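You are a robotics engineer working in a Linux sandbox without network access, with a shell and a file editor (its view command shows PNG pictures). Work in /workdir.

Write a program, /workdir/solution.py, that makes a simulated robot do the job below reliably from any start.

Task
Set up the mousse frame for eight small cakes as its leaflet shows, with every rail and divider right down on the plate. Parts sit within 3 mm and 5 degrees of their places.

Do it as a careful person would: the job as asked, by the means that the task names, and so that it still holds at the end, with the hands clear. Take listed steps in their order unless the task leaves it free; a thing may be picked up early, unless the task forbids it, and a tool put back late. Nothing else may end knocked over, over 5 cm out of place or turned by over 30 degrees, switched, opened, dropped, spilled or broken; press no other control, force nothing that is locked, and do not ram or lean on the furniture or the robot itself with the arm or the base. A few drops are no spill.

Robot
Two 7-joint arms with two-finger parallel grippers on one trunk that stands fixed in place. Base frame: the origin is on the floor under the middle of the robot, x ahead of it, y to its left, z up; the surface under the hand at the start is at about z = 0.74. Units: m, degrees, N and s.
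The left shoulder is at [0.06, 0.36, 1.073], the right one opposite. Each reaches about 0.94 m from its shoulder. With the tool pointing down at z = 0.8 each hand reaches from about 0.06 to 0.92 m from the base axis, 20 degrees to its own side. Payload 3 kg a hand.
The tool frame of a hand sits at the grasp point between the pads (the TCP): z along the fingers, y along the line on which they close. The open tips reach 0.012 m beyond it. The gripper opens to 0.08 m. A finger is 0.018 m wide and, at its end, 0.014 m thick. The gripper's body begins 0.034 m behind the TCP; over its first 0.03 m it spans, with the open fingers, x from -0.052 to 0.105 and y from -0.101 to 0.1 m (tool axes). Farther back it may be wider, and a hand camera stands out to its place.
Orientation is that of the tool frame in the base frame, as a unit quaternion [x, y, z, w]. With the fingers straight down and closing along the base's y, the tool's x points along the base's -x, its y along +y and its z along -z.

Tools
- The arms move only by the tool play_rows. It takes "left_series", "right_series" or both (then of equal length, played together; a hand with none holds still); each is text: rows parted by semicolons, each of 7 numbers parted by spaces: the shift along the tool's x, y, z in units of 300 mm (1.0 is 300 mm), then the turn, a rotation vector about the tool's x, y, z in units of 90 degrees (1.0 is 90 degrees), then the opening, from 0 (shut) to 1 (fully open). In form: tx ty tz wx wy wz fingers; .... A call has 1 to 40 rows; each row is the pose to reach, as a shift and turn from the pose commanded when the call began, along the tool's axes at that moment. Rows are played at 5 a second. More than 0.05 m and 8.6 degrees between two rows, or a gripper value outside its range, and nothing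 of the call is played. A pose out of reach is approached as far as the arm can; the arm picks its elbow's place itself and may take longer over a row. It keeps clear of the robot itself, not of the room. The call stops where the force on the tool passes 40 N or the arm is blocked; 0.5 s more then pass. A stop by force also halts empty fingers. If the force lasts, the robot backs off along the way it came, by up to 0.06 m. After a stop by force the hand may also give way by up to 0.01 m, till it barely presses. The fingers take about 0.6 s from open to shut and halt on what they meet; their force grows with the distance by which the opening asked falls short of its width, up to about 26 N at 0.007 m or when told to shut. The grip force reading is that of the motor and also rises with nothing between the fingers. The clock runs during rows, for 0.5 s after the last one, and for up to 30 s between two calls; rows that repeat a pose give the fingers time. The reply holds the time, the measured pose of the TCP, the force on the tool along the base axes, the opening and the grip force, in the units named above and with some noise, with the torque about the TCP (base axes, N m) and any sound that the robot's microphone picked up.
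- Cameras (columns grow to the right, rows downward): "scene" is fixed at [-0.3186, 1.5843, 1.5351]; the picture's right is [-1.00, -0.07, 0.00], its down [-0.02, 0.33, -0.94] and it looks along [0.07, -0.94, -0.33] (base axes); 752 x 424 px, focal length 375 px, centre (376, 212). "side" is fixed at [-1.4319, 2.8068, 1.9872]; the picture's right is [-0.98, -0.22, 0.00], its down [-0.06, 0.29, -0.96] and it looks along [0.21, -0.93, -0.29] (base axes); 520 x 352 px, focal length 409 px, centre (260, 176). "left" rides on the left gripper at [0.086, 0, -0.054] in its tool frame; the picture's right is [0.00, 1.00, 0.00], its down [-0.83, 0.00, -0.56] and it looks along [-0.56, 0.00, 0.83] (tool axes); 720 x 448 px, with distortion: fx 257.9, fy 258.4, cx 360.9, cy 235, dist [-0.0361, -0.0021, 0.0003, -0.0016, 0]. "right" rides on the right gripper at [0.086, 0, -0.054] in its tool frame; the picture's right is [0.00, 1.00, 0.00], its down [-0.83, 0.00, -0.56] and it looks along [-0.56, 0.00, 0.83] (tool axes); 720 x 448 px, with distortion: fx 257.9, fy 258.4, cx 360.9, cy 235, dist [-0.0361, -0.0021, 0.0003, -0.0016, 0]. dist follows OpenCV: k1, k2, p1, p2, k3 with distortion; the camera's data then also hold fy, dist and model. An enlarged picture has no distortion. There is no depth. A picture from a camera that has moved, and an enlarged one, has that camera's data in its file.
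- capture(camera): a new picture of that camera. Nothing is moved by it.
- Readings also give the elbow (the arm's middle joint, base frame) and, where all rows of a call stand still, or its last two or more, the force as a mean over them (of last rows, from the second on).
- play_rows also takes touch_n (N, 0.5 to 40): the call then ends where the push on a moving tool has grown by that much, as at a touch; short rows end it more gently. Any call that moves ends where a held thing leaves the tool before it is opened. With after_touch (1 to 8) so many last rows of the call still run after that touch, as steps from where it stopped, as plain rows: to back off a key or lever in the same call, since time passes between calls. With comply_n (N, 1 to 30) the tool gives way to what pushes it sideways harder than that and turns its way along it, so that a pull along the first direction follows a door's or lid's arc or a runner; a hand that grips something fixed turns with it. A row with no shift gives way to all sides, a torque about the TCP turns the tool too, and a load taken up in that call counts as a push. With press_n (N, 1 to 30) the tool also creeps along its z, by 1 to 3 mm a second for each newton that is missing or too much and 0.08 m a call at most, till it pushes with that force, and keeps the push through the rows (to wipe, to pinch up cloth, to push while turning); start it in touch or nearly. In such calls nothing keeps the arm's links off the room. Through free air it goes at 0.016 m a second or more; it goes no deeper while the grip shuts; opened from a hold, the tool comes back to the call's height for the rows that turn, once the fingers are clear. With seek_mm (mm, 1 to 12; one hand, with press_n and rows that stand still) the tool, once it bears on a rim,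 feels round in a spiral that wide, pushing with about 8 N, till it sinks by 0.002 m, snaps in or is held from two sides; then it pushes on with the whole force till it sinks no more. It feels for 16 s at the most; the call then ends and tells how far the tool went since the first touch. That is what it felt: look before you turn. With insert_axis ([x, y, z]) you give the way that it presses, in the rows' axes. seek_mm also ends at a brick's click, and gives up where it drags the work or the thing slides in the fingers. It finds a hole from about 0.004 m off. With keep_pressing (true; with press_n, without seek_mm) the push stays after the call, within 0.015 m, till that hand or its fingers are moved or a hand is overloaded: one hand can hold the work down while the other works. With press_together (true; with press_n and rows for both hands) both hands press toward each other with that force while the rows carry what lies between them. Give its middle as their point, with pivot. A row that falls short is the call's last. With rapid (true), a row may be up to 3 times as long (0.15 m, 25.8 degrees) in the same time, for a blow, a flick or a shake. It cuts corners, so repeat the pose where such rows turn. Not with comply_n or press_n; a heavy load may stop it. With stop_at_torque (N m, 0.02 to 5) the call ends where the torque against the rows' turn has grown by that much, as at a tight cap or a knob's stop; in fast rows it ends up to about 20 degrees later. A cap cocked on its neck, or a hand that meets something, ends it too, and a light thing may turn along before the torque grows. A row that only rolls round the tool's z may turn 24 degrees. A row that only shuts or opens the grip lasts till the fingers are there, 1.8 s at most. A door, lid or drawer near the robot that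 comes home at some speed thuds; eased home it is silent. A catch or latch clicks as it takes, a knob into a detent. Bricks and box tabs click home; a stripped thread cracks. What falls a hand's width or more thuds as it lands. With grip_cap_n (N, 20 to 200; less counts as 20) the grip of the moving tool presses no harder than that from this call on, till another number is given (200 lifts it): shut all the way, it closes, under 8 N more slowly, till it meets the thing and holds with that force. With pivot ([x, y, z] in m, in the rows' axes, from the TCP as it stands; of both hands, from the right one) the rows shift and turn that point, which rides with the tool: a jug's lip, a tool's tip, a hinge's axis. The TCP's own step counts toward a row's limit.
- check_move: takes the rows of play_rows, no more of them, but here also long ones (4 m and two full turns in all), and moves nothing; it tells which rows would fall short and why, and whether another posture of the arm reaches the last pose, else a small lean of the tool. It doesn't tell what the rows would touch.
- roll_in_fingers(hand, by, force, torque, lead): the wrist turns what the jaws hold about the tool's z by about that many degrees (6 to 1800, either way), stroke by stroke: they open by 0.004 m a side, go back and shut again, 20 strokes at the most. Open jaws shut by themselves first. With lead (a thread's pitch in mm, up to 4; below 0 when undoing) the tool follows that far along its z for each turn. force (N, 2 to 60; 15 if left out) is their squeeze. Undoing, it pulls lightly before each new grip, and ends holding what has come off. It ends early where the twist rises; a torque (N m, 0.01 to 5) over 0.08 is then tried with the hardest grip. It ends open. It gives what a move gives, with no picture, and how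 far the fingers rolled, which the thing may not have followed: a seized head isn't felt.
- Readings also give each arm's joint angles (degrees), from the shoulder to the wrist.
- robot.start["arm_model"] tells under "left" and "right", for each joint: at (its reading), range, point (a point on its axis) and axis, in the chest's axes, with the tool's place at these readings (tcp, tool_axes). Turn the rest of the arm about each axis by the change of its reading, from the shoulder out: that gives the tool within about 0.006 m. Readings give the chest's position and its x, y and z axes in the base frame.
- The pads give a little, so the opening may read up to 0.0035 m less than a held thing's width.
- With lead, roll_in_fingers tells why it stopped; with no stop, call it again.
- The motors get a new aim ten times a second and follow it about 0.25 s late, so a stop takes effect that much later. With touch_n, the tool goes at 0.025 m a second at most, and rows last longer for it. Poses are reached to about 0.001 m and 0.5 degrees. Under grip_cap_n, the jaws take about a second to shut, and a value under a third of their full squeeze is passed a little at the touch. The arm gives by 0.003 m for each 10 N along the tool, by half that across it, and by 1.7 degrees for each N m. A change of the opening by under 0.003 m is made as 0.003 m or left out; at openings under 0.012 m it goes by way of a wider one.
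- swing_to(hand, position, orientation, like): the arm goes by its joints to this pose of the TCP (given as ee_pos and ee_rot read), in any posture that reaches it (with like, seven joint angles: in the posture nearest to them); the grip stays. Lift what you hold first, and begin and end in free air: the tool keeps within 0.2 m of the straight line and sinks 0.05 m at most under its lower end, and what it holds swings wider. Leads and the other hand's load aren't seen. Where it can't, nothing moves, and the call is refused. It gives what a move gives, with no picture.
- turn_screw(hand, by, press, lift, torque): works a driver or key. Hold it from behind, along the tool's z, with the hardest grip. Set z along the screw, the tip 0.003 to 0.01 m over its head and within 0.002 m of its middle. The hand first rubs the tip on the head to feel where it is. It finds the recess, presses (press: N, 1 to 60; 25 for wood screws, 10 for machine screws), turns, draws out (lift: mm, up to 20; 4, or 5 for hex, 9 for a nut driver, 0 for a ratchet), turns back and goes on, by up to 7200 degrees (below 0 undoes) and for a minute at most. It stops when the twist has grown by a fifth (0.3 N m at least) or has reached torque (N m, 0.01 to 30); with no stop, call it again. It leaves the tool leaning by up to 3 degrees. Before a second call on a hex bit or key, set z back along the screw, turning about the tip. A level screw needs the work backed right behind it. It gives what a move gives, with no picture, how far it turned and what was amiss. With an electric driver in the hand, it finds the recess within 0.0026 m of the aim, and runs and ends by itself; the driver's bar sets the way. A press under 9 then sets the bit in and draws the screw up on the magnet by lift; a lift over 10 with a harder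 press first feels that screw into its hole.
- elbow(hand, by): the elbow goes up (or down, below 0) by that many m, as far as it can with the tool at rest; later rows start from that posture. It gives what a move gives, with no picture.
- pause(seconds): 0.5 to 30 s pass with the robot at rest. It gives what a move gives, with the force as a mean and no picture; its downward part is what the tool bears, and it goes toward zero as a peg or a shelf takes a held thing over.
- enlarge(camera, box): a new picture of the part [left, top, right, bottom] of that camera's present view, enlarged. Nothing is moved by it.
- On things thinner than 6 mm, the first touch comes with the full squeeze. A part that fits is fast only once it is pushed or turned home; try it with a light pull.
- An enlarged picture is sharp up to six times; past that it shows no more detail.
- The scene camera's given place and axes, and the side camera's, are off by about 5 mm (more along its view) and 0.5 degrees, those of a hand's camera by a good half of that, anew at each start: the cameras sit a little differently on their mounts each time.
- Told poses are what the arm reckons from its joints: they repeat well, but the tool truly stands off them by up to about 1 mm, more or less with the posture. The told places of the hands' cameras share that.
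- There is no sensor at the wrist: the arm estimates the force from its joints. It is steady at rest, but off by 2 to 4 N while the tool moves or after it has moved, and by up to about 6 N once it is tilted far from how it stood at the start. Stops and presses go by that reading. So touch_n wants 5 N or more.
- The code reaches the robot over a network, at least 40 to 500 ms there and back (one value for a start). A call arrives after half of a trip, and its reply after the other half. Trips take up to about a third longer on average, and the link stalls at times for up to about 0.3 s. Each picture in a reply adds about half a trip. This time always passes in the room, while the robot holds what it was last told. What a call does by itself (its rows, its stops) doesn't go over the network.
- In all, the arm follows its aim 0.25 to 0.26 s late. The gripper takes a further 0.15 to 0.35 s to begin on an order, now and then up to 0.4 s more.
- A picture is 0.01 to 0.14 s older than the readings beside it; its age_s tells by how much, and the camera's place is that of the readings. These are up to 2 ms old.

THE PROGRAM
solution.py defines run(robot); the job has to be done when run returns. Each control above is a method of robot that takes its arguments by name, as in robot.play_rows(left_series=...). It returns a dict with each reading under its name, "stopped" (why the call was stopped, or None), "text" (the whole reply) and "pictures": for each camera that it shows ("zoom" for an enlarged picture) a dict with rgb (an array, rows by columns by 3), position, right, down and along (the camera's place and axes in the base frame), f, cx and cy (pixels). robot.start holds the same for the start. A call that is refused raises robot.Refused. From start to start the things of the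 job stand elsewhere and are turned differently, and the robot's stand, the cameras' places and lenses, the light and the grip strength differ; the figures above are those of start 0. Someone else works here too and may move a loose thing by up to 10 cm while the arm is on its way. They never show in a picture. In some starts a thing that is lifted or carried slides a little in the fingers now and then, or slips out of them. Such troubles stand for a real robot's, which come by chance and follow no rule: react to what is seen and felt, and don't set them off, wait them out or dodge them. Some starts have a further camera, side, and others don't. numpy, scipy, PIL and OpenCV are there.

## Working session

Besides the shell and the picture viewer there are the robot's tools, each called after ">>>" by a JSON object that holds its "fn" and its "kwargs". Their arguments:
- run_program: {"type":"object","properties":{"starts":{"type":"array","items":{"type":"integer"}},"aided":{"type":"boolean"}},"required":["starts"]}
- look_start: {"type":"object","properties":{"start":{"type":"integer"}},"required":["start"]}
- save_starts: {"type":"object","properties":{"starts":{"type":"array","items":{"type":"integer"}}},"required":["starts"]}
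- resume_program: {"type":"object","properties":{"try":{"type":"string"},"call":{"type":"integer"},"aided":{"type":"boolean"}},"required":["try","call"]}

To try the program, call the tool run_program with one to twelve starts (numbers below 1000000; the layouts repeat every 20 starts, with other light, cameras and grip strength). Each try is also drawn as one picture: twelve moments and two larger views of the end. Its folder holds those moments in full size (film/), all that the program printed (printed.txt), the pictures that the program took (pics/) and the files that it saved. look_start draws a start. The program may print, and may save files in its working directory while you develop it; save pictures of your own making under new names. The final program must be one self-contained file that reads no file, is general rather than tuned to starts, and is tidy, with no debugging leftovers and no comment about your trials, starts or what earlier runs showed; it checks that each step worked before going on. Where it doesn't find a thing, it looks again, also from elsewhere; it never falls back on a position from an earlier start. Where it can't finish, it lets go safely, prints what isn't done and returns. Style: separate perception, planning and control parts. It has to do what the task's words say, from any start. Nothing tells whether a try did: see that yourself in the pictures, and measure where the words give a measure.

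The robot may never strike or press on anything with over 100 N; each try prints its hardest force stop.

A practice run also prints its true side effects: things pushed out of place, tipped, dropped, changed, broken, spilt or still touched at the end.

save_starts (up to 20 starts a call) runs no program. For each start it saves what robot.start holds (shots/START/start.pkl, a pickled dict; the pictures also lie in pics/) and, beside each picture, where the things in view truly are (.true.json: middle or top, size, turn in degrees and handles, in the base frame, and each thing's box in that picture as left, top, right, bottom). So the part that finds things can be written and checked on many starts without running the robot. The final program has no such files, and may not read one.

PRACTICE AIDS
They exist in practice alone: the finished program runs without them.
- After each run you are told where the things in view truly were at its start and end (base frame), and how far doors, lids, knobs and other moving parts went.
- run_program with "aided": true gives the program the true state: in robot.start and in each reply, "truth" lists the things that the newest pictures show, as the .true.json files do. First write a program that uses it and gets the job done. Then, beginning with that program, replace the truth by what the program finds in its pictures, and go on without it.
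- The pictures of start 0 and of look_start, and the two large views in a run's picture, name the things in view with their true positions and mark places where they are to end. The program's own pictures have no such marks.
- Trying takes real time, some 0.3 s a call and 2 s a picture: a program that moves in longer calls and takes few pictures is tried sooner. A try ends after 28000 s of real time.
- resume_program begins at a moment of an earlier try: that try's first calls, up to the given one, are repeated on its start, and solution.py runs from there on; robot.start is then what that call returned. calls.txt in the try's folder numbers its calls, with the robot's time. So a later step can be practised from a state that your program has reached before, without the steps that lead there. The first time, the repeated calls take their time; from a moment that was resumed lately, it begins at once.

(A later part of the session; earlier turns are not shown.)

```bash
cd /workdir/dev; cat src/3_perception.py
```

```text
# ----------------------------------------------------------------------------
# Perception: pictures, and fitting shapes to them
# ----------------------------------------------------------------------------

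BINS = 8
BLURS = (5.0, 2.2, 1.0)
CHANCE = 0.35
ARM_ERROR = spread_of(0.6, 0.6, 0.6, 0.1, 0.1, 0.1)


def ramp(values, low, high):
    return np.clip((values - low) / (high - low), 0, 1)


def camera_pose(picture):
    pose = shift(*picture["position"])
    axes = np.stack([picture["right"], picture["down"], picture["along"]], 1)
    pose[:3, :3] = Rotation.from_matrix(axes).as_matrix()
    return pose


class Camera:
    """A hand's camera: its place on the tool as told, and the correction to that."""

    def __init__(self, picture, tool):
        self.mount = inv(tool) @ camera_pose(picture)
        self.correction = np.eye(4)


class View:
    """An undistorted picture with maps of its edges and colours."""

    def __init__(self, picture, camera, hands):
        self.camera = camera
        self.told = camera_pose(picture)
        self.anchor = np.eye(4)
        self.tool = self.told @ inv(camera.mount)
        self.hands = hands
        self.lens = np.array([[picture["f"], 0, picture["cx"]],
                              [0, picture.get("fy", picture["f"]), picture["cy"]], [0, 0, 1]])
        rgb = np.asarray(picture["rgb"], np.float32)
        self.size = np.array(rgb.shape[1::-1])
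        grid = cv2.initUndistortRectifyMap(
            self.lens, np.array(picture.get("dist", np.zeros(5)), float), None, self.lens,
            tuple(map(int, self.size)), cv2.CV_32FC1)
        self.rgb = cv2.remap(rgb, *grid, cv2.INTER_CUBIC, borderMode=cv2.BORDER_REPLICATE)
        self.smooth = cv2.GaussianBlur(self.rgb.clip(0, 255), (0, 0), 0.7)
        self._find_edges()
        self._maps = {}

    @property
    def pose(self):
        return self.anchor @ self.told @ self.camera.correction

    def _find_edges(self):
        """Thin colour edges, each with its direction and how distinct it is."""
        level = cv2.GaussianBlur(self.smooth.mean(2), (0, 0), 6)[..., None] + 20
        gx, gy = (cv2.Scharr(self.smooth, -1, *order, scale=1 / 32) / level
                  for order in ((1, 0), (0, 1)))
        xx, xy, yy = (gx * gx).mean(2), (gx * gy).mean(2), (gy * gy).mean(2)
        strength = np.sqrt((xx + yy + np.hypot(xx - yy, 2 * xy)) / 2)
        across = np.arctan2(2 * xy, xx - yy) / 2
        grain = np.percentile(strength, 35)
        self.faint, self.clear = 0.004 + 1.5 * grain, 0.022 + 2.5 * grain
        u, v = np.meshgrid(*(np.arange(n, dtype=np.float32) for n in self.size))
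        crest = strength > self.faint
        for side in (-1, 1):
            crest &= strength >= cv2.remap(strength, u + side * np.cos(across),
                                           v + side * np.sin(across), cv2.INTER_LINEAR)
        self.edge_pixels = np.argwhere(crest)[:, ::-1]
        self.edge_angles = across[crest] + np.pi / 2
        self.edge_weights = ramp(strength[crest], self.faint, self.clear)

    def maps(self, level):
        """Evidence from 0 to 255: edges by direction, then plain, teal and red."""
        if level not in self._maps:
            blur = BLURS[level]
            layers = []
            u, v = self.edge_pixels.T
            for angle in np.arange(BINS) * np.pi / BINS:
                off = np.abs(wrapped(2 * (self.edge_angles - angle))) / 2
                layer = np.zeros(self.size[::-1], np.float32)
                layer[v, u] = self.edge_weights * ramp(off, 28 * DEG, 14 * DEG)
                layers.append(cv2.GaussianBlur(layer, (0, 0), blur) * blur * 2.5)
            layer[v, u] = self.edge_weights
            plain = 1 - cv2.GaussianBlur(layer, (0, 0), 2.0) * 8
            red, green, blue = cv2.split(cv2.GaussianBlur(self.smooth, (0, 0), blur / 2) + 4)
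            teal = ramp(np.sqrt(green * blue) / red, 1.05, 1.4)
            layers += [0.6 * plain * (1 - teal), teal, ramp(red / green, 1.55, 1.85)]
            stack = (np.clip(layers, 0, 1) * 255).astype(np.uint8)
            stack[:, [0, -1]] = stack[:, :, [0, -1]] = 255 * CHANCE
            self._maps[level] = stack
        return self._maps[level]

    def pixels(self, in_camera):
        scaled = in_camera @ self.lens.T
        return scaled[..., :2] / np.maximum(scaled[..., 2:], 1e-3)

    def project(self, points):
        return self.pixels(carried(inv(self.pose), points))

    def lift(self, pixels, height):
        """The points at a height that these pixels show."""
        pose = self.pose
        rays = np.insert(pixels, 2, 1, axis=-1) @ (pose[:3, :3] @ inv(self.lens)).T
        reach = (height - pose[2, 3]) / np.minimum(rays[..., 2], -0.2)
        return pose[:3, 3] + rays * reach[..., None]

    def visible(self, shape, pose, boxes=()):
        """The samples of a shape that are in the picture and not covered."""
        points = carried(pose, shape.points)
        pixels = self.project(points)
        inside = ((pixels > 6) & (pixels < self.size - 7)).all(1)
        samples = shape.samples[inside & facing(shape.samples, carried(inv(pose), self.pose[:3, 3]))]
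        covers = np.array([*self.hands, *(pose @ shape.boxes), *boxes])
        return samples[~hidden(carried(pose, samples[:, :3]), self.pose[:3, 3], covers)]

    def without(self, things, boxes):
        """This view with the edges of known things, each a shape and its pose, faded out."""
        rest = copy.copy(self)
        rest.edge_weights, rest._maps = self.edge_weights.copy(), {}
        starts, ends = [], []
        for shape, pose in things:
            samples = self.visible(shape, pose, boxes)
            samples = samples[samples[:, 12] < PLAIN]
            for along in np.arange(-5, 5.1) * MM:
                starts.append(self.project(carried(pose, samples[:, :3] + along * samples[:, 3:6])))
                ends.append(self.project(carried(pose, samples[:, :3] + (along + MM) * samples[:, 3:6])))
        starts, run = np.concatenate(starts), np.concatenate(ends) - np.concatenate(starts)

        def keys(pixels, angles):
            return np.c_[pixels, 2.5 * np.cos(2 * angles), 2.5 * np.sin(2 * angles)]

        known = cKDTree(keys(starts, np.arctan2(run[:, 1], run[:, 0])))
        distance, _ = known.query(keys(self.edge_pixels, self.edge_angles), distance_upper_bound=2.2)
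        rest.edge_weights[np.isfinite(distance)] *= CHANCE
        return rest

    def evidence(self, samples, poses, level):
        """How well each sample agrees with the picture (0 to 1) at each of the poses."""
        matrix = (self.lens @ (inv(self.pose) @ poses)[:, :3]).astype(np.float32)
        samples = samples.astype(np.float32)
        at = matrix[:, :, :3] @ samples[:, :3].T + matrix[:, :, 3:]
        along = matrix[:, :, :3] @ samples[:, 3:6].T
        u, v = (at[:, axis] / np.maximum(at[:, 2], 1e-3) for axis in (0, 1))
        angle = np.arctan2(along[:, 1] - v * along[:, 2], along[:, 0] - u * along[:, 2])
        cues = samples[:, 12].astype(int)
        layer = np.where(cues < PLAIN, np.rint(angle * BINS / np.pi).astype(int) % BINS,
                         BINS + cues - PLAIN)
        u = (u + 0.5).clip(0, self.size[0] - 1).astype(int)
        v = (v + 0.5).clip(0, self.size[1] - 1).astype(int)
        return self.maps(level)[layer, v, u] * np.float32(1 / 255)

    def segments(self, count=250):
        """The longest straight edges, bridged over notches, as pairs of pixels."""
        found = [np.zeros((0, 4))]
        for angle in np.arange(BINS) * np.pi / BINS:
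            alike_in_angle = np.abs(wrapped(2 * (self.edge_angles - angle))) < 40 * DEG
            u, v = self.edge_pixels[alike_in_angle & (self.edge_weights > 0.45)].T
            mask = np.zeros(self.size[::-1], np.uint8)
            mask[v, u] = 255
            lines = cv2.HoughLinesP(mask, 1, 0.5 * DEG, 18, minLineLength=28, maxLineGap=16)
            if lines is not None:
                found.append(lines[:, 0])
        ends = np.concatenate(found).reshape(-1, 2, 2)
        return ends[np.argsort(-norm(ends[:, 1] - ends[:, 0], axis=1))[:count]]

    def match(self, samples, camera_from_body, reach):
        """Looks across each edge sample for the nearest edge or line in the picture.

        Gives the pixels found, the directions searched and a weight for each.
        """
        pixels = self.pixels(carried(camera_from_body, samples[:, :3]))
        ahead = self.pixels(carried(camera_from_body, samples[:, :3] + samples[:, 3:6] * MM))
        along = unit(ahead - pixels)
        across = along[:, ::-1] * [1, -1]
        offsets = np.arange(-reach - 2, reach + 2.01, 0.5)
        spots = pixels[:, None] + offsets[:, None] * across[:, None]
        light = sum(cv2.remap(self.smooth, (spots + k * along[:, None]).astype(np.float32), None,
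                              cv2.INTER_CUBIC, borderMode=cv2.BORDER_REPLICATE)
                    for k in (-1.2, 0, 1.2)) / 3
        light /= light.mean((1, 2), keepdims=True) + 20
        edge = np.sqrt(((light[:, 4:-2] - light[:, 2:-4]) ** 2).mean(2))
        line = (2 * light[:, 3:-3] - light[:, 6:] - light[:, :-6])[:, :, 1:].mean(2) / 2
        signal = np.where(samples[:, 12:13] == LINE, line, edge)
        before, middle, after = signal[:, :-2], signal[:, 1:-1], signal[:, 2:]
        offsets = offsets[4:-4]
        merit = ((middle >= before) & (middle > after)) * np.exp(-(offsets / reach) ** 2 * 1.5)
        merit *= ramp(middle, self.faint, 2 * self.clear)
        best = np.arange(len(samples)), merit.argmax(1)
        bend = np.maximum(2 * middle[best] - before[best] - after[best], 1e-6)
        offset = offsets[best[1]] + (0.25 * (after[best] - before[best]) / bend).clip(-0.25, 0.25)
        weight = ramp(middle[best], self.faint, self.clear) * (merit[best] > 0) * samples[:, 13]
        return pixels + offset[:, None] * across, across, weight


def facing(samples, eyes):
    """Which samples lie on a side that is turned to the eye (in the shape's frame)."""
    rays = unit(eyes[..., None, :] - samples[:, :3])
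    slant = np.maximum((rays * samples[:, 6:9]).sum(-1), (rays * samples[:, 9:12]).sum(-1))
    return slant > np.where(samples[:, 12] < PLAIN, 0.1, 0.3)


def support(views, shape, pose, boxes=()):
    """The mean evidence for a shape at a pose, and the number of samples in view."""
    evidence = np.concatenate([view.evidence(view.visible(shape, pose, boxes), pose[None], 2)[0]
                               for view in views])
    return (float(evidence.mean()) if len(evidence) else 0.0), len(evidence)


def screen(views, shape, poses, keep, level=1, points=120):
    """The best of many rough poses, judged by a few samples, without near repeats."""
    samples = shape.samples[np.random.default_rng(0).permutation(len(shape.samples))[:points]]
    scores = np.zeros(len(poses))
    for first in range(0, len(poses), 2000):
        some = poses[first:first + 2000]
        for view in views:
            eyes = (inv(some) @ view.pose[:, 3])[:, :3].astype(np.float32)
            gain = view.evidence(samples, some, level) - CHANCE
            scores[first:first + 2000] += (gain * facing(samples.astype(np.float32), eyes)).sum(1)
    kept = []
    for pose in poses[np.argsort(-scores)[:30 * keep]]:
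        if len(kept) < keep and not any(alike(pose, other) for other in kept):
            kept.append(pose)
    return kept


def alike(pose, other, distance=6 * MM, angle=6 * DEG):
    """Whether two poses of a thing that looks the same from both ends nearly agree."""
    relative = inv(other) @ pose
    return (norm(relative[:3, 3]) < distance
            and min(abs(relative[0, 0]), relative[2, 2]) > np.cos(angle))


def climb(views, shape, pose, spread, boxes=(), levels=(1, 1, 2), crowd=60):
    """A random search round a pose that narrows step by step. Gives score and pose."""
    random = np.random.default_rng(1)
    for stage, level in enumerate(levels):
        seen = [view.visible(shape, pose, boxes) for view in views]
        for scale in 0.4 ** (stage + np.arange(3) / 3):
            steps = random.normal(size=(crowd, 6)) * spread * scale
            steps *= random.random((crowd, 6)) < 0.6
            steps[0] = 0
            poses = pose @ pose_of(steps)
            scores = sum((view.evidence(samples, poses, level) - CHANCE).sum(1)
                         for view, samples in zip(views, seen))
            pose = poses[scores.argmax()]
    mean, count = support(views, shape, pose, boxes)
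    return (mean - CHANCE) * count, pose


def adjust(sightings, place, spread, reaches=(3, 2, 1.5)):
    """Least squares on the edges of several sightings, each a view and its samples.

    place(x) gives the pose of the thing in each view's camera; x is expected
    within spread of zero. Gives x and its covariance.
    """
    sightings = [(view, samples[samples[:, 12] < PLAIN]) for view, samples in sightings]
    used = [i for i, (_, samples) in enumerate(sightings) if len(samples)]
    x, normal = np.zeros(len(spread)), np.eye(len(spread))

    def pixels(x):
        poses = place(x * spread)
        return np.concatenate([sightings[i][0].pixels(carried(poses[i], sightings[i][1][:, :3]))
                               for i in used])

    for reach in reaches if used else ():
        poses = place(x * spread)
        matches = [sightings[i][0].match(sightings[i][1], poses[i], reach) for i in used]
        found, across, weight = (np.concatenate(column) for column in zip(*matches))
        start = pixels(x)
        miss = ((found - start) * across).sum(1)
        slopes = np.stack([((pixels(x + 0.01 * axis) - start) * across).sum(1) / 0.01
                           for axis in np.eye(len(x))], 1)
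        step = np.zeros(len(x))
        for tolerance in reach * np.array([0.6, 0.4, 0.3, 0.3]):
            trust = weight / (1 + ((miss - slopes @ step) / tolerance) ** 2)
            normal = slopes.T @ (slopes * trust[:, None]) + np.eye(len(x))
            step = np.linalg.solve(normal, slopes.T @ (trust * miss) - x)
        x = x + step
    return x * spread, inv(normal) * np.outer(spread, spread)


def refine(views, shape, pose, spread, boxes=(), reaches=(3, 2, 1.5)):
    """The pose near a given one that fits the pictures' edges best."""
    sightings = [(view, view.visible(shape, pose, boxes)) for view in views]
    starts = [inv(view.pose) @ pose for view in views]
    step, _ = adjust(sightings, lambda x: starts @ pose_of(x), spread, reaches)
    return pose @ pose_of(step)


def laid_along(views, shape, table):
    """Poses on the table that put one of a shape's lines on an edge in a picture."""
    steps = []
    for view in views:
        segments = view.segments()
        for direction, offset, height, half in shape.lines:
            for a, b in view.lift(segments, table + height * MM):
                slack = half * MM - norm(b - a) / 2
                if -0.1 < slack / (half * MM) < 0.8:
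                    along = unit(b - a)
                    yaw = np.arctan2(along[1], along[0]) - direction
                    middle = (a + b) / 2 - offset * MM * np.array([-along[1], along[0], 0])
                    steps += [[*(middle + slide * along)[:2], table, 0, 0, yaw]
                              for slide in np.linspace(-slack, slack, 2 + int(abs(slack) / 0.003))]
    return pose_of(np.reshape(steps, (-1, 6)))


def find_on_table(views, shape, table, boxes, last=None):
    """Searches whole pictures for a thing that stands flat on the table; best fits first."""
    rough = laid_along(views, shape, table)
    if last is not None:
        rough[rough[:, :3, 0] @ last[:3, 0] < 0, :2, :2] *= -1
    rough = screen(views, shape, rough, keep=8, points=200)
    fits = [climb(views, shape, pose, spread_of(4, 4, 1.5, 0, 0, 2), boxes, crowd=30)
            for pose in rough + ([] if last is None else [last])]
    return [pose for _, pose in sorted(fits, key=lambda fit: -fit[0])]


def edges_in_space(views, table, centre, radius, keep=40):
    """Straight edges near a place, raised to the heights where all views agree on them."""
    line = Shape()
    line.add_edge((0, 0, 0), (1000, 0, 0), Z, Z, spacing=100)
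    heights = table + np.arange(2, 85, 2.5) * MM
    found = []
    for view in views:
        others = [other for other in views if other is not view]
        for segment in view.segments():
            a, b = (view.lift(np.tile(end, (len(heights), 1)), heights) for end in segment)
            if norm((a[0] + b[0])[:2] / 2 - centre[:2]) > radius:
                continue
            starts, runs = np.repeat(a, len(b), 0), (b[None] - a[:, None]).reshape(-1, 3)
            gentle = np.abs(runs[:, 2]) < 0.6 * norm(runs, axis=1)
            poses = np.tile(np.eye(4), (gentle.sum(), 1, 1))
            poses[:, :3, 0], poses[:, :3, 3] = runs[gentle], starts[gentle]
            if len(poses):
                merit = np.prod([other.evidence(line.samples, poses, 1).mean(1) + 0.1
                                 for other in others], 0) * (1 - 0.5 * np.abs(unit(runs[gentle])[:, 2]))
                run, start = poses[merit.argmax(), :3, ::3].T
                found.append((merit.max() * min(norm(run), 0.1), start, run))
    return [edge[1:] for edge in sorted(found, key=lambda edge: -edge[0])[:keep]]


def find_loose(views, kind, table, centre, radius, boxes):
    """Searches near a place for a part that may stand, lean or lie in any way."""
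    rolls = [turn(x=angle * DEG) @ shift(0, y * MM, z * MM)
             for angle in range(0, 360, 10) for y in (-2, 2) for z in (-20, 20)]
    rough = [np.zeros((0, 4, 4))]
    for start, run in edges_in_space(views, table, centre, radius):
        along = pose_of([*(start + run / 2), 0, 0, np.arctan2(run[1], run[0])])
        along = along @ turn(y=-np.arcsin(unit(run)[2]))
        slack = max(0.0, kind.half - norm(run) / 2)
        rough += [along @ shift(x=slide) @ rolls for slide in (-0.7 * slack, 0, 0.7 * slack)]
    rough = np.concatenate(rough)
    rough = rough[rough[:, 2, 3] - 20 * MM * np.abs(rough[:, 2, 2]) > table - 4 * MM]
    slides = np.array([shift(x=slide) for slide in np.arange(-kind.half, kind.half, 2.5 * MM)])
    rough = [screen(views, kind.shape, pose @ slides, keep=1, points=250)[0]
             for pose in screen(views, kind.shape, rough, keep=40)]
    rough = screen(views, kind.shape, np.reshape(rough, (-1, 4, 4)), keep=12, points=400)
    twins = [twin for pose in rough[:4] for twin in
             [pose @ turn(x=np.pi)] + [pose @ shift(x=side * np.diff(kind.notches)[0]) for side in (-1, 1)]]
    fits = [climb(views, kind.shape, pose, spread_of(3, 2.5, 2.5, 8, 2, 2), boxes)
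            for pose in rough + twins]
    fits = [fit for fit in fits if clearance(fit[1] @ kind.shape.boxes, boxes) > -3 * MM]
    if not fits:
        return None
    best = climb(views, kind.shape, max(fits, key=lambda fit: fit[0])[1],
                 spread_of(2, 1.5, 1.5, 6, 1, 1), boxes)[1]
    return refine(views, kind.shape, best, spread_of(2, 2, 2, 5, 2, 2), boxes)


def find_in_plane(views, kind, pivot, expected, slides, drops, swings, boxes):
    """Finds a part that may have moved along the x and z of a frame and swung about its y."""
    steps = [[x * MM, 0, z * MM, 0, 0, 0] for x in slides for z in drops]
    shifted = pose_of(steps) @ inv(pivot) @ expected
    rough = np.concatenate([pivot @ turn(y=angle * DEG) @ shifted for angle in swings])
    rough = screen(views[-1:], kind.shape, rough, keep=8, level=0, points=300)
    fits = [climb(views, kind.shape, pose, spread_of(2, 1.2, 2, 1, 1.2, 0.4), boxes,
                  levels=(0, 1, 1, 2)) for pose in [expected, *rough]]
    return max(fits, key=lambda fit: fit[0])[1]


def calibrate(views, plates):
    """Fits a camera's seat on its hand so that all its views agree on a level plate.

    plates holds the plate as each view showed it. Gives the plate's pose, and the
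    worst disagreement in units of the arm's usual error.
    """
    camera, first = views[0].camera, levelled(plates[0])
    seen = [inv(view.pose) @ same_way(plate, first) for view, plate in zip(views, plates)]
    spread = np.r_[spread_of(3, 3, 3, 0.3, 0.3, 0.3), spread_of(30, 30, 10, 0.03, 0.03, 5)]

    def misses(x):
        correction, plate = pose_of((x * spread).reshape(2, 6))
        return np.concatenate([x] + [step_of(inv(first @ plate) @ view.told @ correction @ pose)
                                     / ARM_ERROR for view, pose in zip(views, seen)])

    x = least_squares(misses, np.zeros(12)).x
    camera.correction, plate = pose_of((x * spread).reshape(2, 6))
    return levelled(first @ plate), np.abs(misses(x)[12:]).max()
```

```bash
cd /workdir/dev; cat src/4_scene.py src/5_planning.py
```

```text
# ----------------------------------------------------------------------------
# Perception: what stands where
# ----------------------------------------------------------------------------

SURE = 0.45
FRAME_TOP = 49 * MM


class Thing:
    """A shape whose pose rides on its holder: a rack, the plate, an arm or nothing."""

    def __init__(self, shape, pose, holder=None, kind=None):
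        self.shape, self.holder, self.local, self.kind = shape, holder, pose, kind

    @property
    def pose(self):
        return self.local if self.holder is None else self.holder.pose @ self.local

    @property
    def boxes(self):
        return self.pose @ self.shape.boxes

    def put(self, holder, pose):
        self.holder = holder
        self.local = pose if holder is None else inv(holder.pose) @ pose


class Scene:
    """The things of the job, kept up to date from views."""

    def __init__(self):
        self.table = 0.74
        self.plate = Thing(PLATE, None)
        self.racks = {kind: Thing(kind.rack, None) for kind in (RAIL, DIVIDER)}
        self.parts = [Thing(kind.shape, pose, rack, kind)
                      for kind, rack in self.racks.items() for pose in kind.in_rack]
        self.leaflets = []

    def held_by(self, holder):
        return [part for part in self.parts if part.holder is holder]

    def things(self):
        """All things whose place is known."""
        stands = [stand for stand in (self.plate, *self.racks.values()) if stand.pose is not None]
        parts = [part for part in self.parts
                 if part.holder is None or part.holder.pose is not None]
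        return stands + parts + self.leaflets

    def boxes(self, but=()):
        slab = shift(z=self.table) @ box((-500, 1500), (-1000, 1000), (-50, 0))
        return np.concatenate([[slab]] + [thing.boxes for thing in self.things()
                                          if thing not in but])

    def find_stand(self, stand, views, tilt=0.15):
        """The pose of the plate or a rack, with the parts in it, or None if it isn't seen."""
        parts = self.held_by(stand)
        shape = copy.copy(stand.shape)
        for part in parts:
            shape.add_shape(part.shape, part.local)
        boxes = self.boxes(but=[stand, *parts])
        for pose in find_on_table(views, shape, self.table, boxes, stand.pose)[:1]:
            pose = refine(views, shape, levelled(pose), spread_of(3, 3, 2, tilt, tilt, 1), boxes)
            mean, count = support(views, shape, pose, boxes)
            if mean > (SURE + 0.05 if stand is self.plate else SURE - 0.04) and count > 120:
                return pose
        return None

    def update_stand(self, stand, views):
        pose = self.find_stand(stand, views)
        if pose is not None:
            stand.put(None, pose)
        return pose is not None

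    def update_plate(self, views):
        """Takes the plate's pose from the first view that shows it and ties the others to that."""
        for i, view in enumerate(views):
            if self.update_stand(self.plate, [view]):
                self.table = self.plate.pose[2, 3]
                for later in views[i + 1:]:
                    self.tie(later)
                return True
        return False

    def tie(self, view):
        """Shifts a view by the arm's small error, so that it agrees on the plate."""
        pose = self.find_stand(self.plate, [view])
        if pose is not None and alike(pose, self.plate.pose, 8 * MM):
            view.anchor = self.plate.pose @ inv(pose) @ view.anchor

    def take_stock(self, views):
        """Brings up to date whatever a falling part may have pushed."""
        self.update_plate(views)
        for rack in self.racks.values():
            pose = self.find_stand(rack, views)
            if pose is not None and alike(pose, rack.pose, 0.12, 40 * DEG):
                rack.put(None, pose)
                for part in self.held_by(rack):
                    self.update_part(part, views, spread_of(1, 1, 0.3, 3, 0.2, 0.3))

    def update_leaflets(self, views):
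        for view in views:
            for pose in find_on_table([view], LEAFLET, self.table, self.boxes()):
                mean, count = support([view], LEAFLET, pose, self.boxes())
                if (mean > SURE + 0.05 and count > 70 and pose[:2, 0] @ pose[:2, 3] > 0
                        and clearance(pose @ LEAFLET.boxes, self.boxes()[1:]) > 0):
                    self.leaflets.append(Thing(LEAFLET, pose))

    def accept(self, part, views, pose, spread):
        """Refines a part's pose and takes it over if the views bear it out."""
        boxes = self.boxes(but=[part])
        pose = refine(views, part.shape, pose, spread, boxes)
        mean, count = support(views, part.shape, pose, boxes)
        if mean > SURE - 0.03 and count > 40:
            part.put(part.holder, pose)
            return True
        return False

    def update_part(self, part, views, spread):
        """Looks for a part close to where it is thought to be."""
        _, pose = climb(views, part.shape, part.pose, spread, self.boxes(but=[part]))
        return self.accept(part, views, pose, spread / 2)

    def update_held(self, part, views):
        """Measures how a part sits in the fingers, where it may have slid or swung."""
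        pose = find_in_plane(views, part.kind, part.holder.pose, part.pose, range(-9, 10, 3),
                             range(-6, 34, 3), range(-48, 49, 3), self.boxes(but=[part]))
        return self.accept(part, views, pose, spread_of(2, 1, 2, 0.3, 2, 0.3))

    def update_set(self, part, views, seat):
        """Measures a part that was let down at its seat, where it may have stuck high."""
        pose = find_in_plane(views, part.kind, seat, seat, range(-6, 7, 3), range(0, 31, 3),
                             range(-14, 15, 2), self.boxes(but=[part]))
        return self.accept(part, views, pose, spread_of(2, 1, 2, 2, 2, 0.5))

    def update_loose(self, part, views, radius):
        """Searches round its last known place for a part that got away."""
        boxes = self.boxes(but=[part])
        known = [(thing.shape, thing.pose) for thing in self.things() if thing is not part]
        rest = [view.without(known, boxes) for view in views]
        pose = find_loose(rest, part.kind, self.table, part.pose[:3, 3], radius, boxes)
        return pose is not None and self.accept(part, rest, pose, spread_of(2, 2, 2, 5, 2, 2))


# ----------------------------------------------------------------------------
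# Planning
# ----------------------------------------------------------------------------

OPEN = 80 * MM
SLIT = 16 * MM
TIP = 12 * MM
GRIP_DEPTH = 18 * MM
CARRY_GAP = 25 * MM
HANDS_APART = 58 * MM
DOWN = turn(y=np.pi)

Seat = collections.namedtuple("Seat", "name kind local")
Grip = collections.namedtuple("Grip", "pose opening by_faces")


def seats_in_order(scene):
    """The leaflet's steps; of a pair, the seat farther from the rack comes first."""
    steps = [("middle rail", RAIL, 0), ("outer rail", RAIL, 52), ("middle divider", DIVIDER, 0),
             ("inner divider", DIVIDER, 48), ("outer divider", DIVIDER, 96)]
    for name, kind, offset in steps:
        across = turn(z=0 if kind is RAIL else np.pi / 2)
        rack = inv(scene.plate.pose @ across) @ scene.racks[kind].pose
        far = -np.copysign(offset * MM, rack[1, 3])
        for y in (far, -far) if offset else (0,):
            yield Seat(name, kind, across @ shift(0, y, 29 * MM))


def seating(part, seat_pose):
    """How high a part's higher end is over its seat, and whether it is in its slots."""
    off = inv(seat_pose) @ same_way(part.pose, seat_pose)
    ends = carried(off, np.outer([-1, 1], X) * part.kind.half)
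    in_slots = (off[2, 2] > 0.96 and abs(off[0, 3]) < 4 * MM
                and np.abs(ends[:, 1]).max() < 3.5 * MM)
    return ends[:, 2].max(), in_slots


def is_seated(part, seat_pose):
    height, in_slots = seating(part, seat_pose)
    return in_slots and height < 1.6 * MM and alike(part.pose, seat_pose, 2.6 * MM, 4.6 * DEG)


def heading_of(tool, sign):
    """Where a hand's camera faces, counted within the wrist's range on that side."""
    upright = tool @ DOWN
    heading = np.arctan2(upright[1, 0] - upright[0, 1], upright[0, 0] + upright[1, 1])
    middle = -60 * DEG * sign
    return middle + wrapped(heading - middle)


def strain(tool, sign):
    """How far a pose is from the wrist's easiest heading."""
    return abs(heading_of(tool, sign) + 25 * DEG * sign)


def sweep(start, corners, sign, step, angle=8 * DEG):
    """Poses along straight legs, turning the way round that the wrist allows."""
    poses = []
    for a, b in zip([start, *corners], corners):
        headings = np.array([heading_of(a, sign), heading_of(b, sign)])
        tilt_a, tilt_b = turn(z=-headings[0]) @ a, turn(z=-headings[1]) @ b
        tilting = step_of(inv(tilt_a) @ tilt_b)[3:]
        way = b[:3, 3] - a[:3, 3]
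        count = int(max(norm(way) / step, (np.ptp(headings) + norm(tilting)) / angle)) + 1
        for share in np.arange(1, count + 1) / count:
            pose = turn(z=headings @ [1 - share, share]) @ tilt_a @ turn(*tilting * share)
            pose[:3, 3] = a[:3, 3] + way * share
            poses.append(pose)
    return poses


def raised(pose, height):
    return shift(z=max(0.0, height - pose[2, 3])) @ pose


def along_path(poses, boxes):
    return (np.array(poses)[:, None] @ boxes).reshape(-1, 4, 4)


def plan_route(start, goal, sign, boxes, obstacles):
    """The corners of the lowest way to the goal that keeps clear, or None."""
    needed = min(15 * MM, clearance(along_path([start, goal], boxes), obstacles) - 2 * MM)
    for height in (0, 0.87, 0.92, 0.98, 1.06, 1.14):
        corners = [raised(start, height), raised(goal, height), goal]
        if clearance(along_path(sweep(start, corners, sign, 0.015), boxes), obstacles) >= needed:
            return corners
    return None


def viewpoint(camera, target, heading, elevation, distance):
    """The tool pose that shows a point in the part of the picture free of the fingers."""
    sight = turn(z=heading * DEG) @ turn(y=elevation * DEG)
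    camera_lean = np.arctan2(-camera.mount[0, 2], camera.mount[2, 2])
    tool = sight @ turn(y=camera_lean - 98 * DEG) @ DOWN
    tool[:3, 3] = target - distance * sight[:3, 0] - tool[:3, :3] @ camera.mount[:3, 3]
    return tool


def watch_points(camera, sign, seat_pose, plate_pose):
    """Poses from which an idle hand sees the face of a part over its seat."""
    target = plate_pose[:3, 3] + Z * 0.06

    def slant(heading):
        return abs(np.sin(-sign * heading * DEG - yaw_of(seat_pose)))

    headings = sorted(range(30, 106, 15), key=lambda h: abs(h - 75) / 150 - min(slant(h), 0.8))
    return [viewpoint(camera, target, -sign * heading, 33, distance)
            for distance in (0.42, 0.48) for heading in headings[:4]]


def grip_is_clear(grip, part, obstacles, margin):
    approach = [grip.pose @ shift(z=-back * MM) for back in (0, 15, 30, 50)]
    hand = along_path(approach, hand_boxes(grip.opening))
    return clearance(hand, obstacles) >= margin and clearance(hand, part.boxes) >= MM


def face_grips(part, obstacles):
    """Ways to take a standing or leaning part by its faces, the best first."""
    pose = part.pose if part.pose[2, 2] > 0 else part.pose @ turn(x=np.pi)
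    lean = np.arctan2(pose[2, 1], pose[2, 2])
    if abs(lean) > 58 * DEG:
        return
    offsets = sorted(np.arange(-8, 9) * part.kind.half / 10, key=abs)
    tilts = sorted({np.clip(lean, -limit * DEG, limit * DEG) for limit in (0, 12, 24, 34)},
                   key=lambda tilt: abs(tilt - lean))
    tilts = [tilt for tilt in tilts if abs(tilt - lean) < 32 * DEG] if abs(lean) > 5 * DEG else [0]
    for offset, depth, tilt in itertools.product(offsets, (GRIP_DEPTH, 11 * MM, 4 * MM), tilts):
        straddled = depth + TIP
        spare = straddled * abs(np.tan(tilt - lean))
        middle = pose @ shift(offset, 0, 20 * MM - straddled / 2) @ turn(x=tilt - lean)
        for opening, half_turn in itertools.product((SLIT, 12 * MM), (0, np.pi)):
            tool = middle @ turn(z=half_turn) @ DOWN @ shift(z=straddled / 2 - TIP)
            grip = Grip(tool, opening + spare, True)
            if grip_is_clear(grip, part, obstacles, 1.5 * MM):
                yield grip


def edge_grips(part, obstacles):
    """Ways to pinch a lying part across its width, leaving room for the other hand."""
    pose = part.pose @ turn(x=-np.sign(part.pose[2, 1]) * np.pi / 2)
    lean = np.arctan2(pose[2, 1], pose[2, 2])
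    if abs(lean) > 50 * DEG:
        return
    offsets = [side * offset * MM for offset in (58, 68, 36, 24, 80, 13, 0, 108)
               for side in (-1, 1) if offset * MM < part.kind.half - 8 * MM]
    for offset, ease, half_turn in itertools.product(offsets, (0, 0.3, 0.6), (0, np.pi)):
        if abs(ease * lean) > 16 * DEG or (ease and abs(lean) < 8 * DEG):
            continue
        low_edge = 20 * MM * abs(np.sin(ease * lean))
        for bite, opening in itertools.product((9, 6, 4, 2.5), (50, 45)):
            tool = pose @ shift(x=offset) @ turn(x=-ease * lean) @ turn(z=half_turn) @ DOWN
            grip = Grip(tool @ shift(z=(bite - 2) * MM + low_edge - TIP), opening * MM, False)
            if grip_is_clear(grip, part, obstacles, 0.3 * MM):
                yield grip
                break


def centred_in_fingers(local, by_faces):
    """A part's pose in the tool frame once the closing pads have squared it up."""
    squeezed = local[:3, 1 if by_faces else 2]
    axis = np.cross(squeezed, Y * np.sign(squeezed[1]))
    squared = turn(*unit(axis) * np.arcsin(norm(axis))) @ local
    squared[1, 3] = 0
    return squared


def handover_poses(part, table):
    """Poses for a hand that pinches a part, which turn its top edge to the other hand."""
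    giver = part.holder
    for x, y, half_turn in itertools.product((0.45, 0.38, 0.52), (0, 0.08, -0.08), (0, np.pi)):
        pose = shift(x, y, table + 0.2) @ turn(x=45 * DEG * giver.sign) @ turn(z=half_turn)
        tool = pose @ inv(part.local)
        if tool[2, 2] < 0:
            yield tool


def taking_grips(part, giver_pose):
    """Face grips on a part that the other hand holds, as near its middle as there is room."""
    held_at = (inv(part.pose) @ giver_pose)[0, 3]
    offset = np.copysign(min(0.0, abs(held_at) - HANDS_APART), 1) * np.copysign(1, held_at)
    pose = part.pose @ shift(offset, 0, 20 * MM - GRIP_DEPTH)
    return [Grip(pose @ turn(z=half_turn) @ DOWN, 26 * MM, True) for half_turn in (0, np.pi)]


def release_height(tool, obstacles):
    """How far over a pose the fingers have to stay to open without touching anything."""
    fingers = np.concatenate([hand_boxes(4 * MM), hand_boxes(SLIT + 4 * MM)])
    for height in np.arange(0, 60, 0.5) * MM:
        if clearance(shift(z=height) @ tool @ fingers, obstacles, 5 * MM) > 1.5 * MM:
            return height
    return np.inf


def resting_places(scene, part):
    """Where a part can be stood for a while: free slots of its rack, then the open table."""
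    rack = scene.racks[part.kind]
    others = scene.boxes(but=[part, rack])[1:]
    for slot in part.kind.in_rack:
        if clearance(rack.pose @ slot @ part.shape.boxes, others) > 20 * MM:
            yield rack.pose @ slot
    yield from table_places(scene, part)


def table_places(scene, part):
    others = scene.boxes(but=[part])[1:]
    near = scene.plate.pose[:3, 3]
    spots = sorted(itertools.product(np.arange(0.38, 0.63, 0.04), np.arange(-0.28, 0.33, 0.04)),
                   key=lambda spot: norm(spot - near[:2]))
    for (x, y), yaw in itertools.product(spots, (0, 30, -30, 90)):
        pose = shift(x, y, scene.table + 20 * MM) @ turn(z=yaw * DEG)
        if clearance(pose @ part.shape.boxes, others) > 45 * MM:
            yield pose
```

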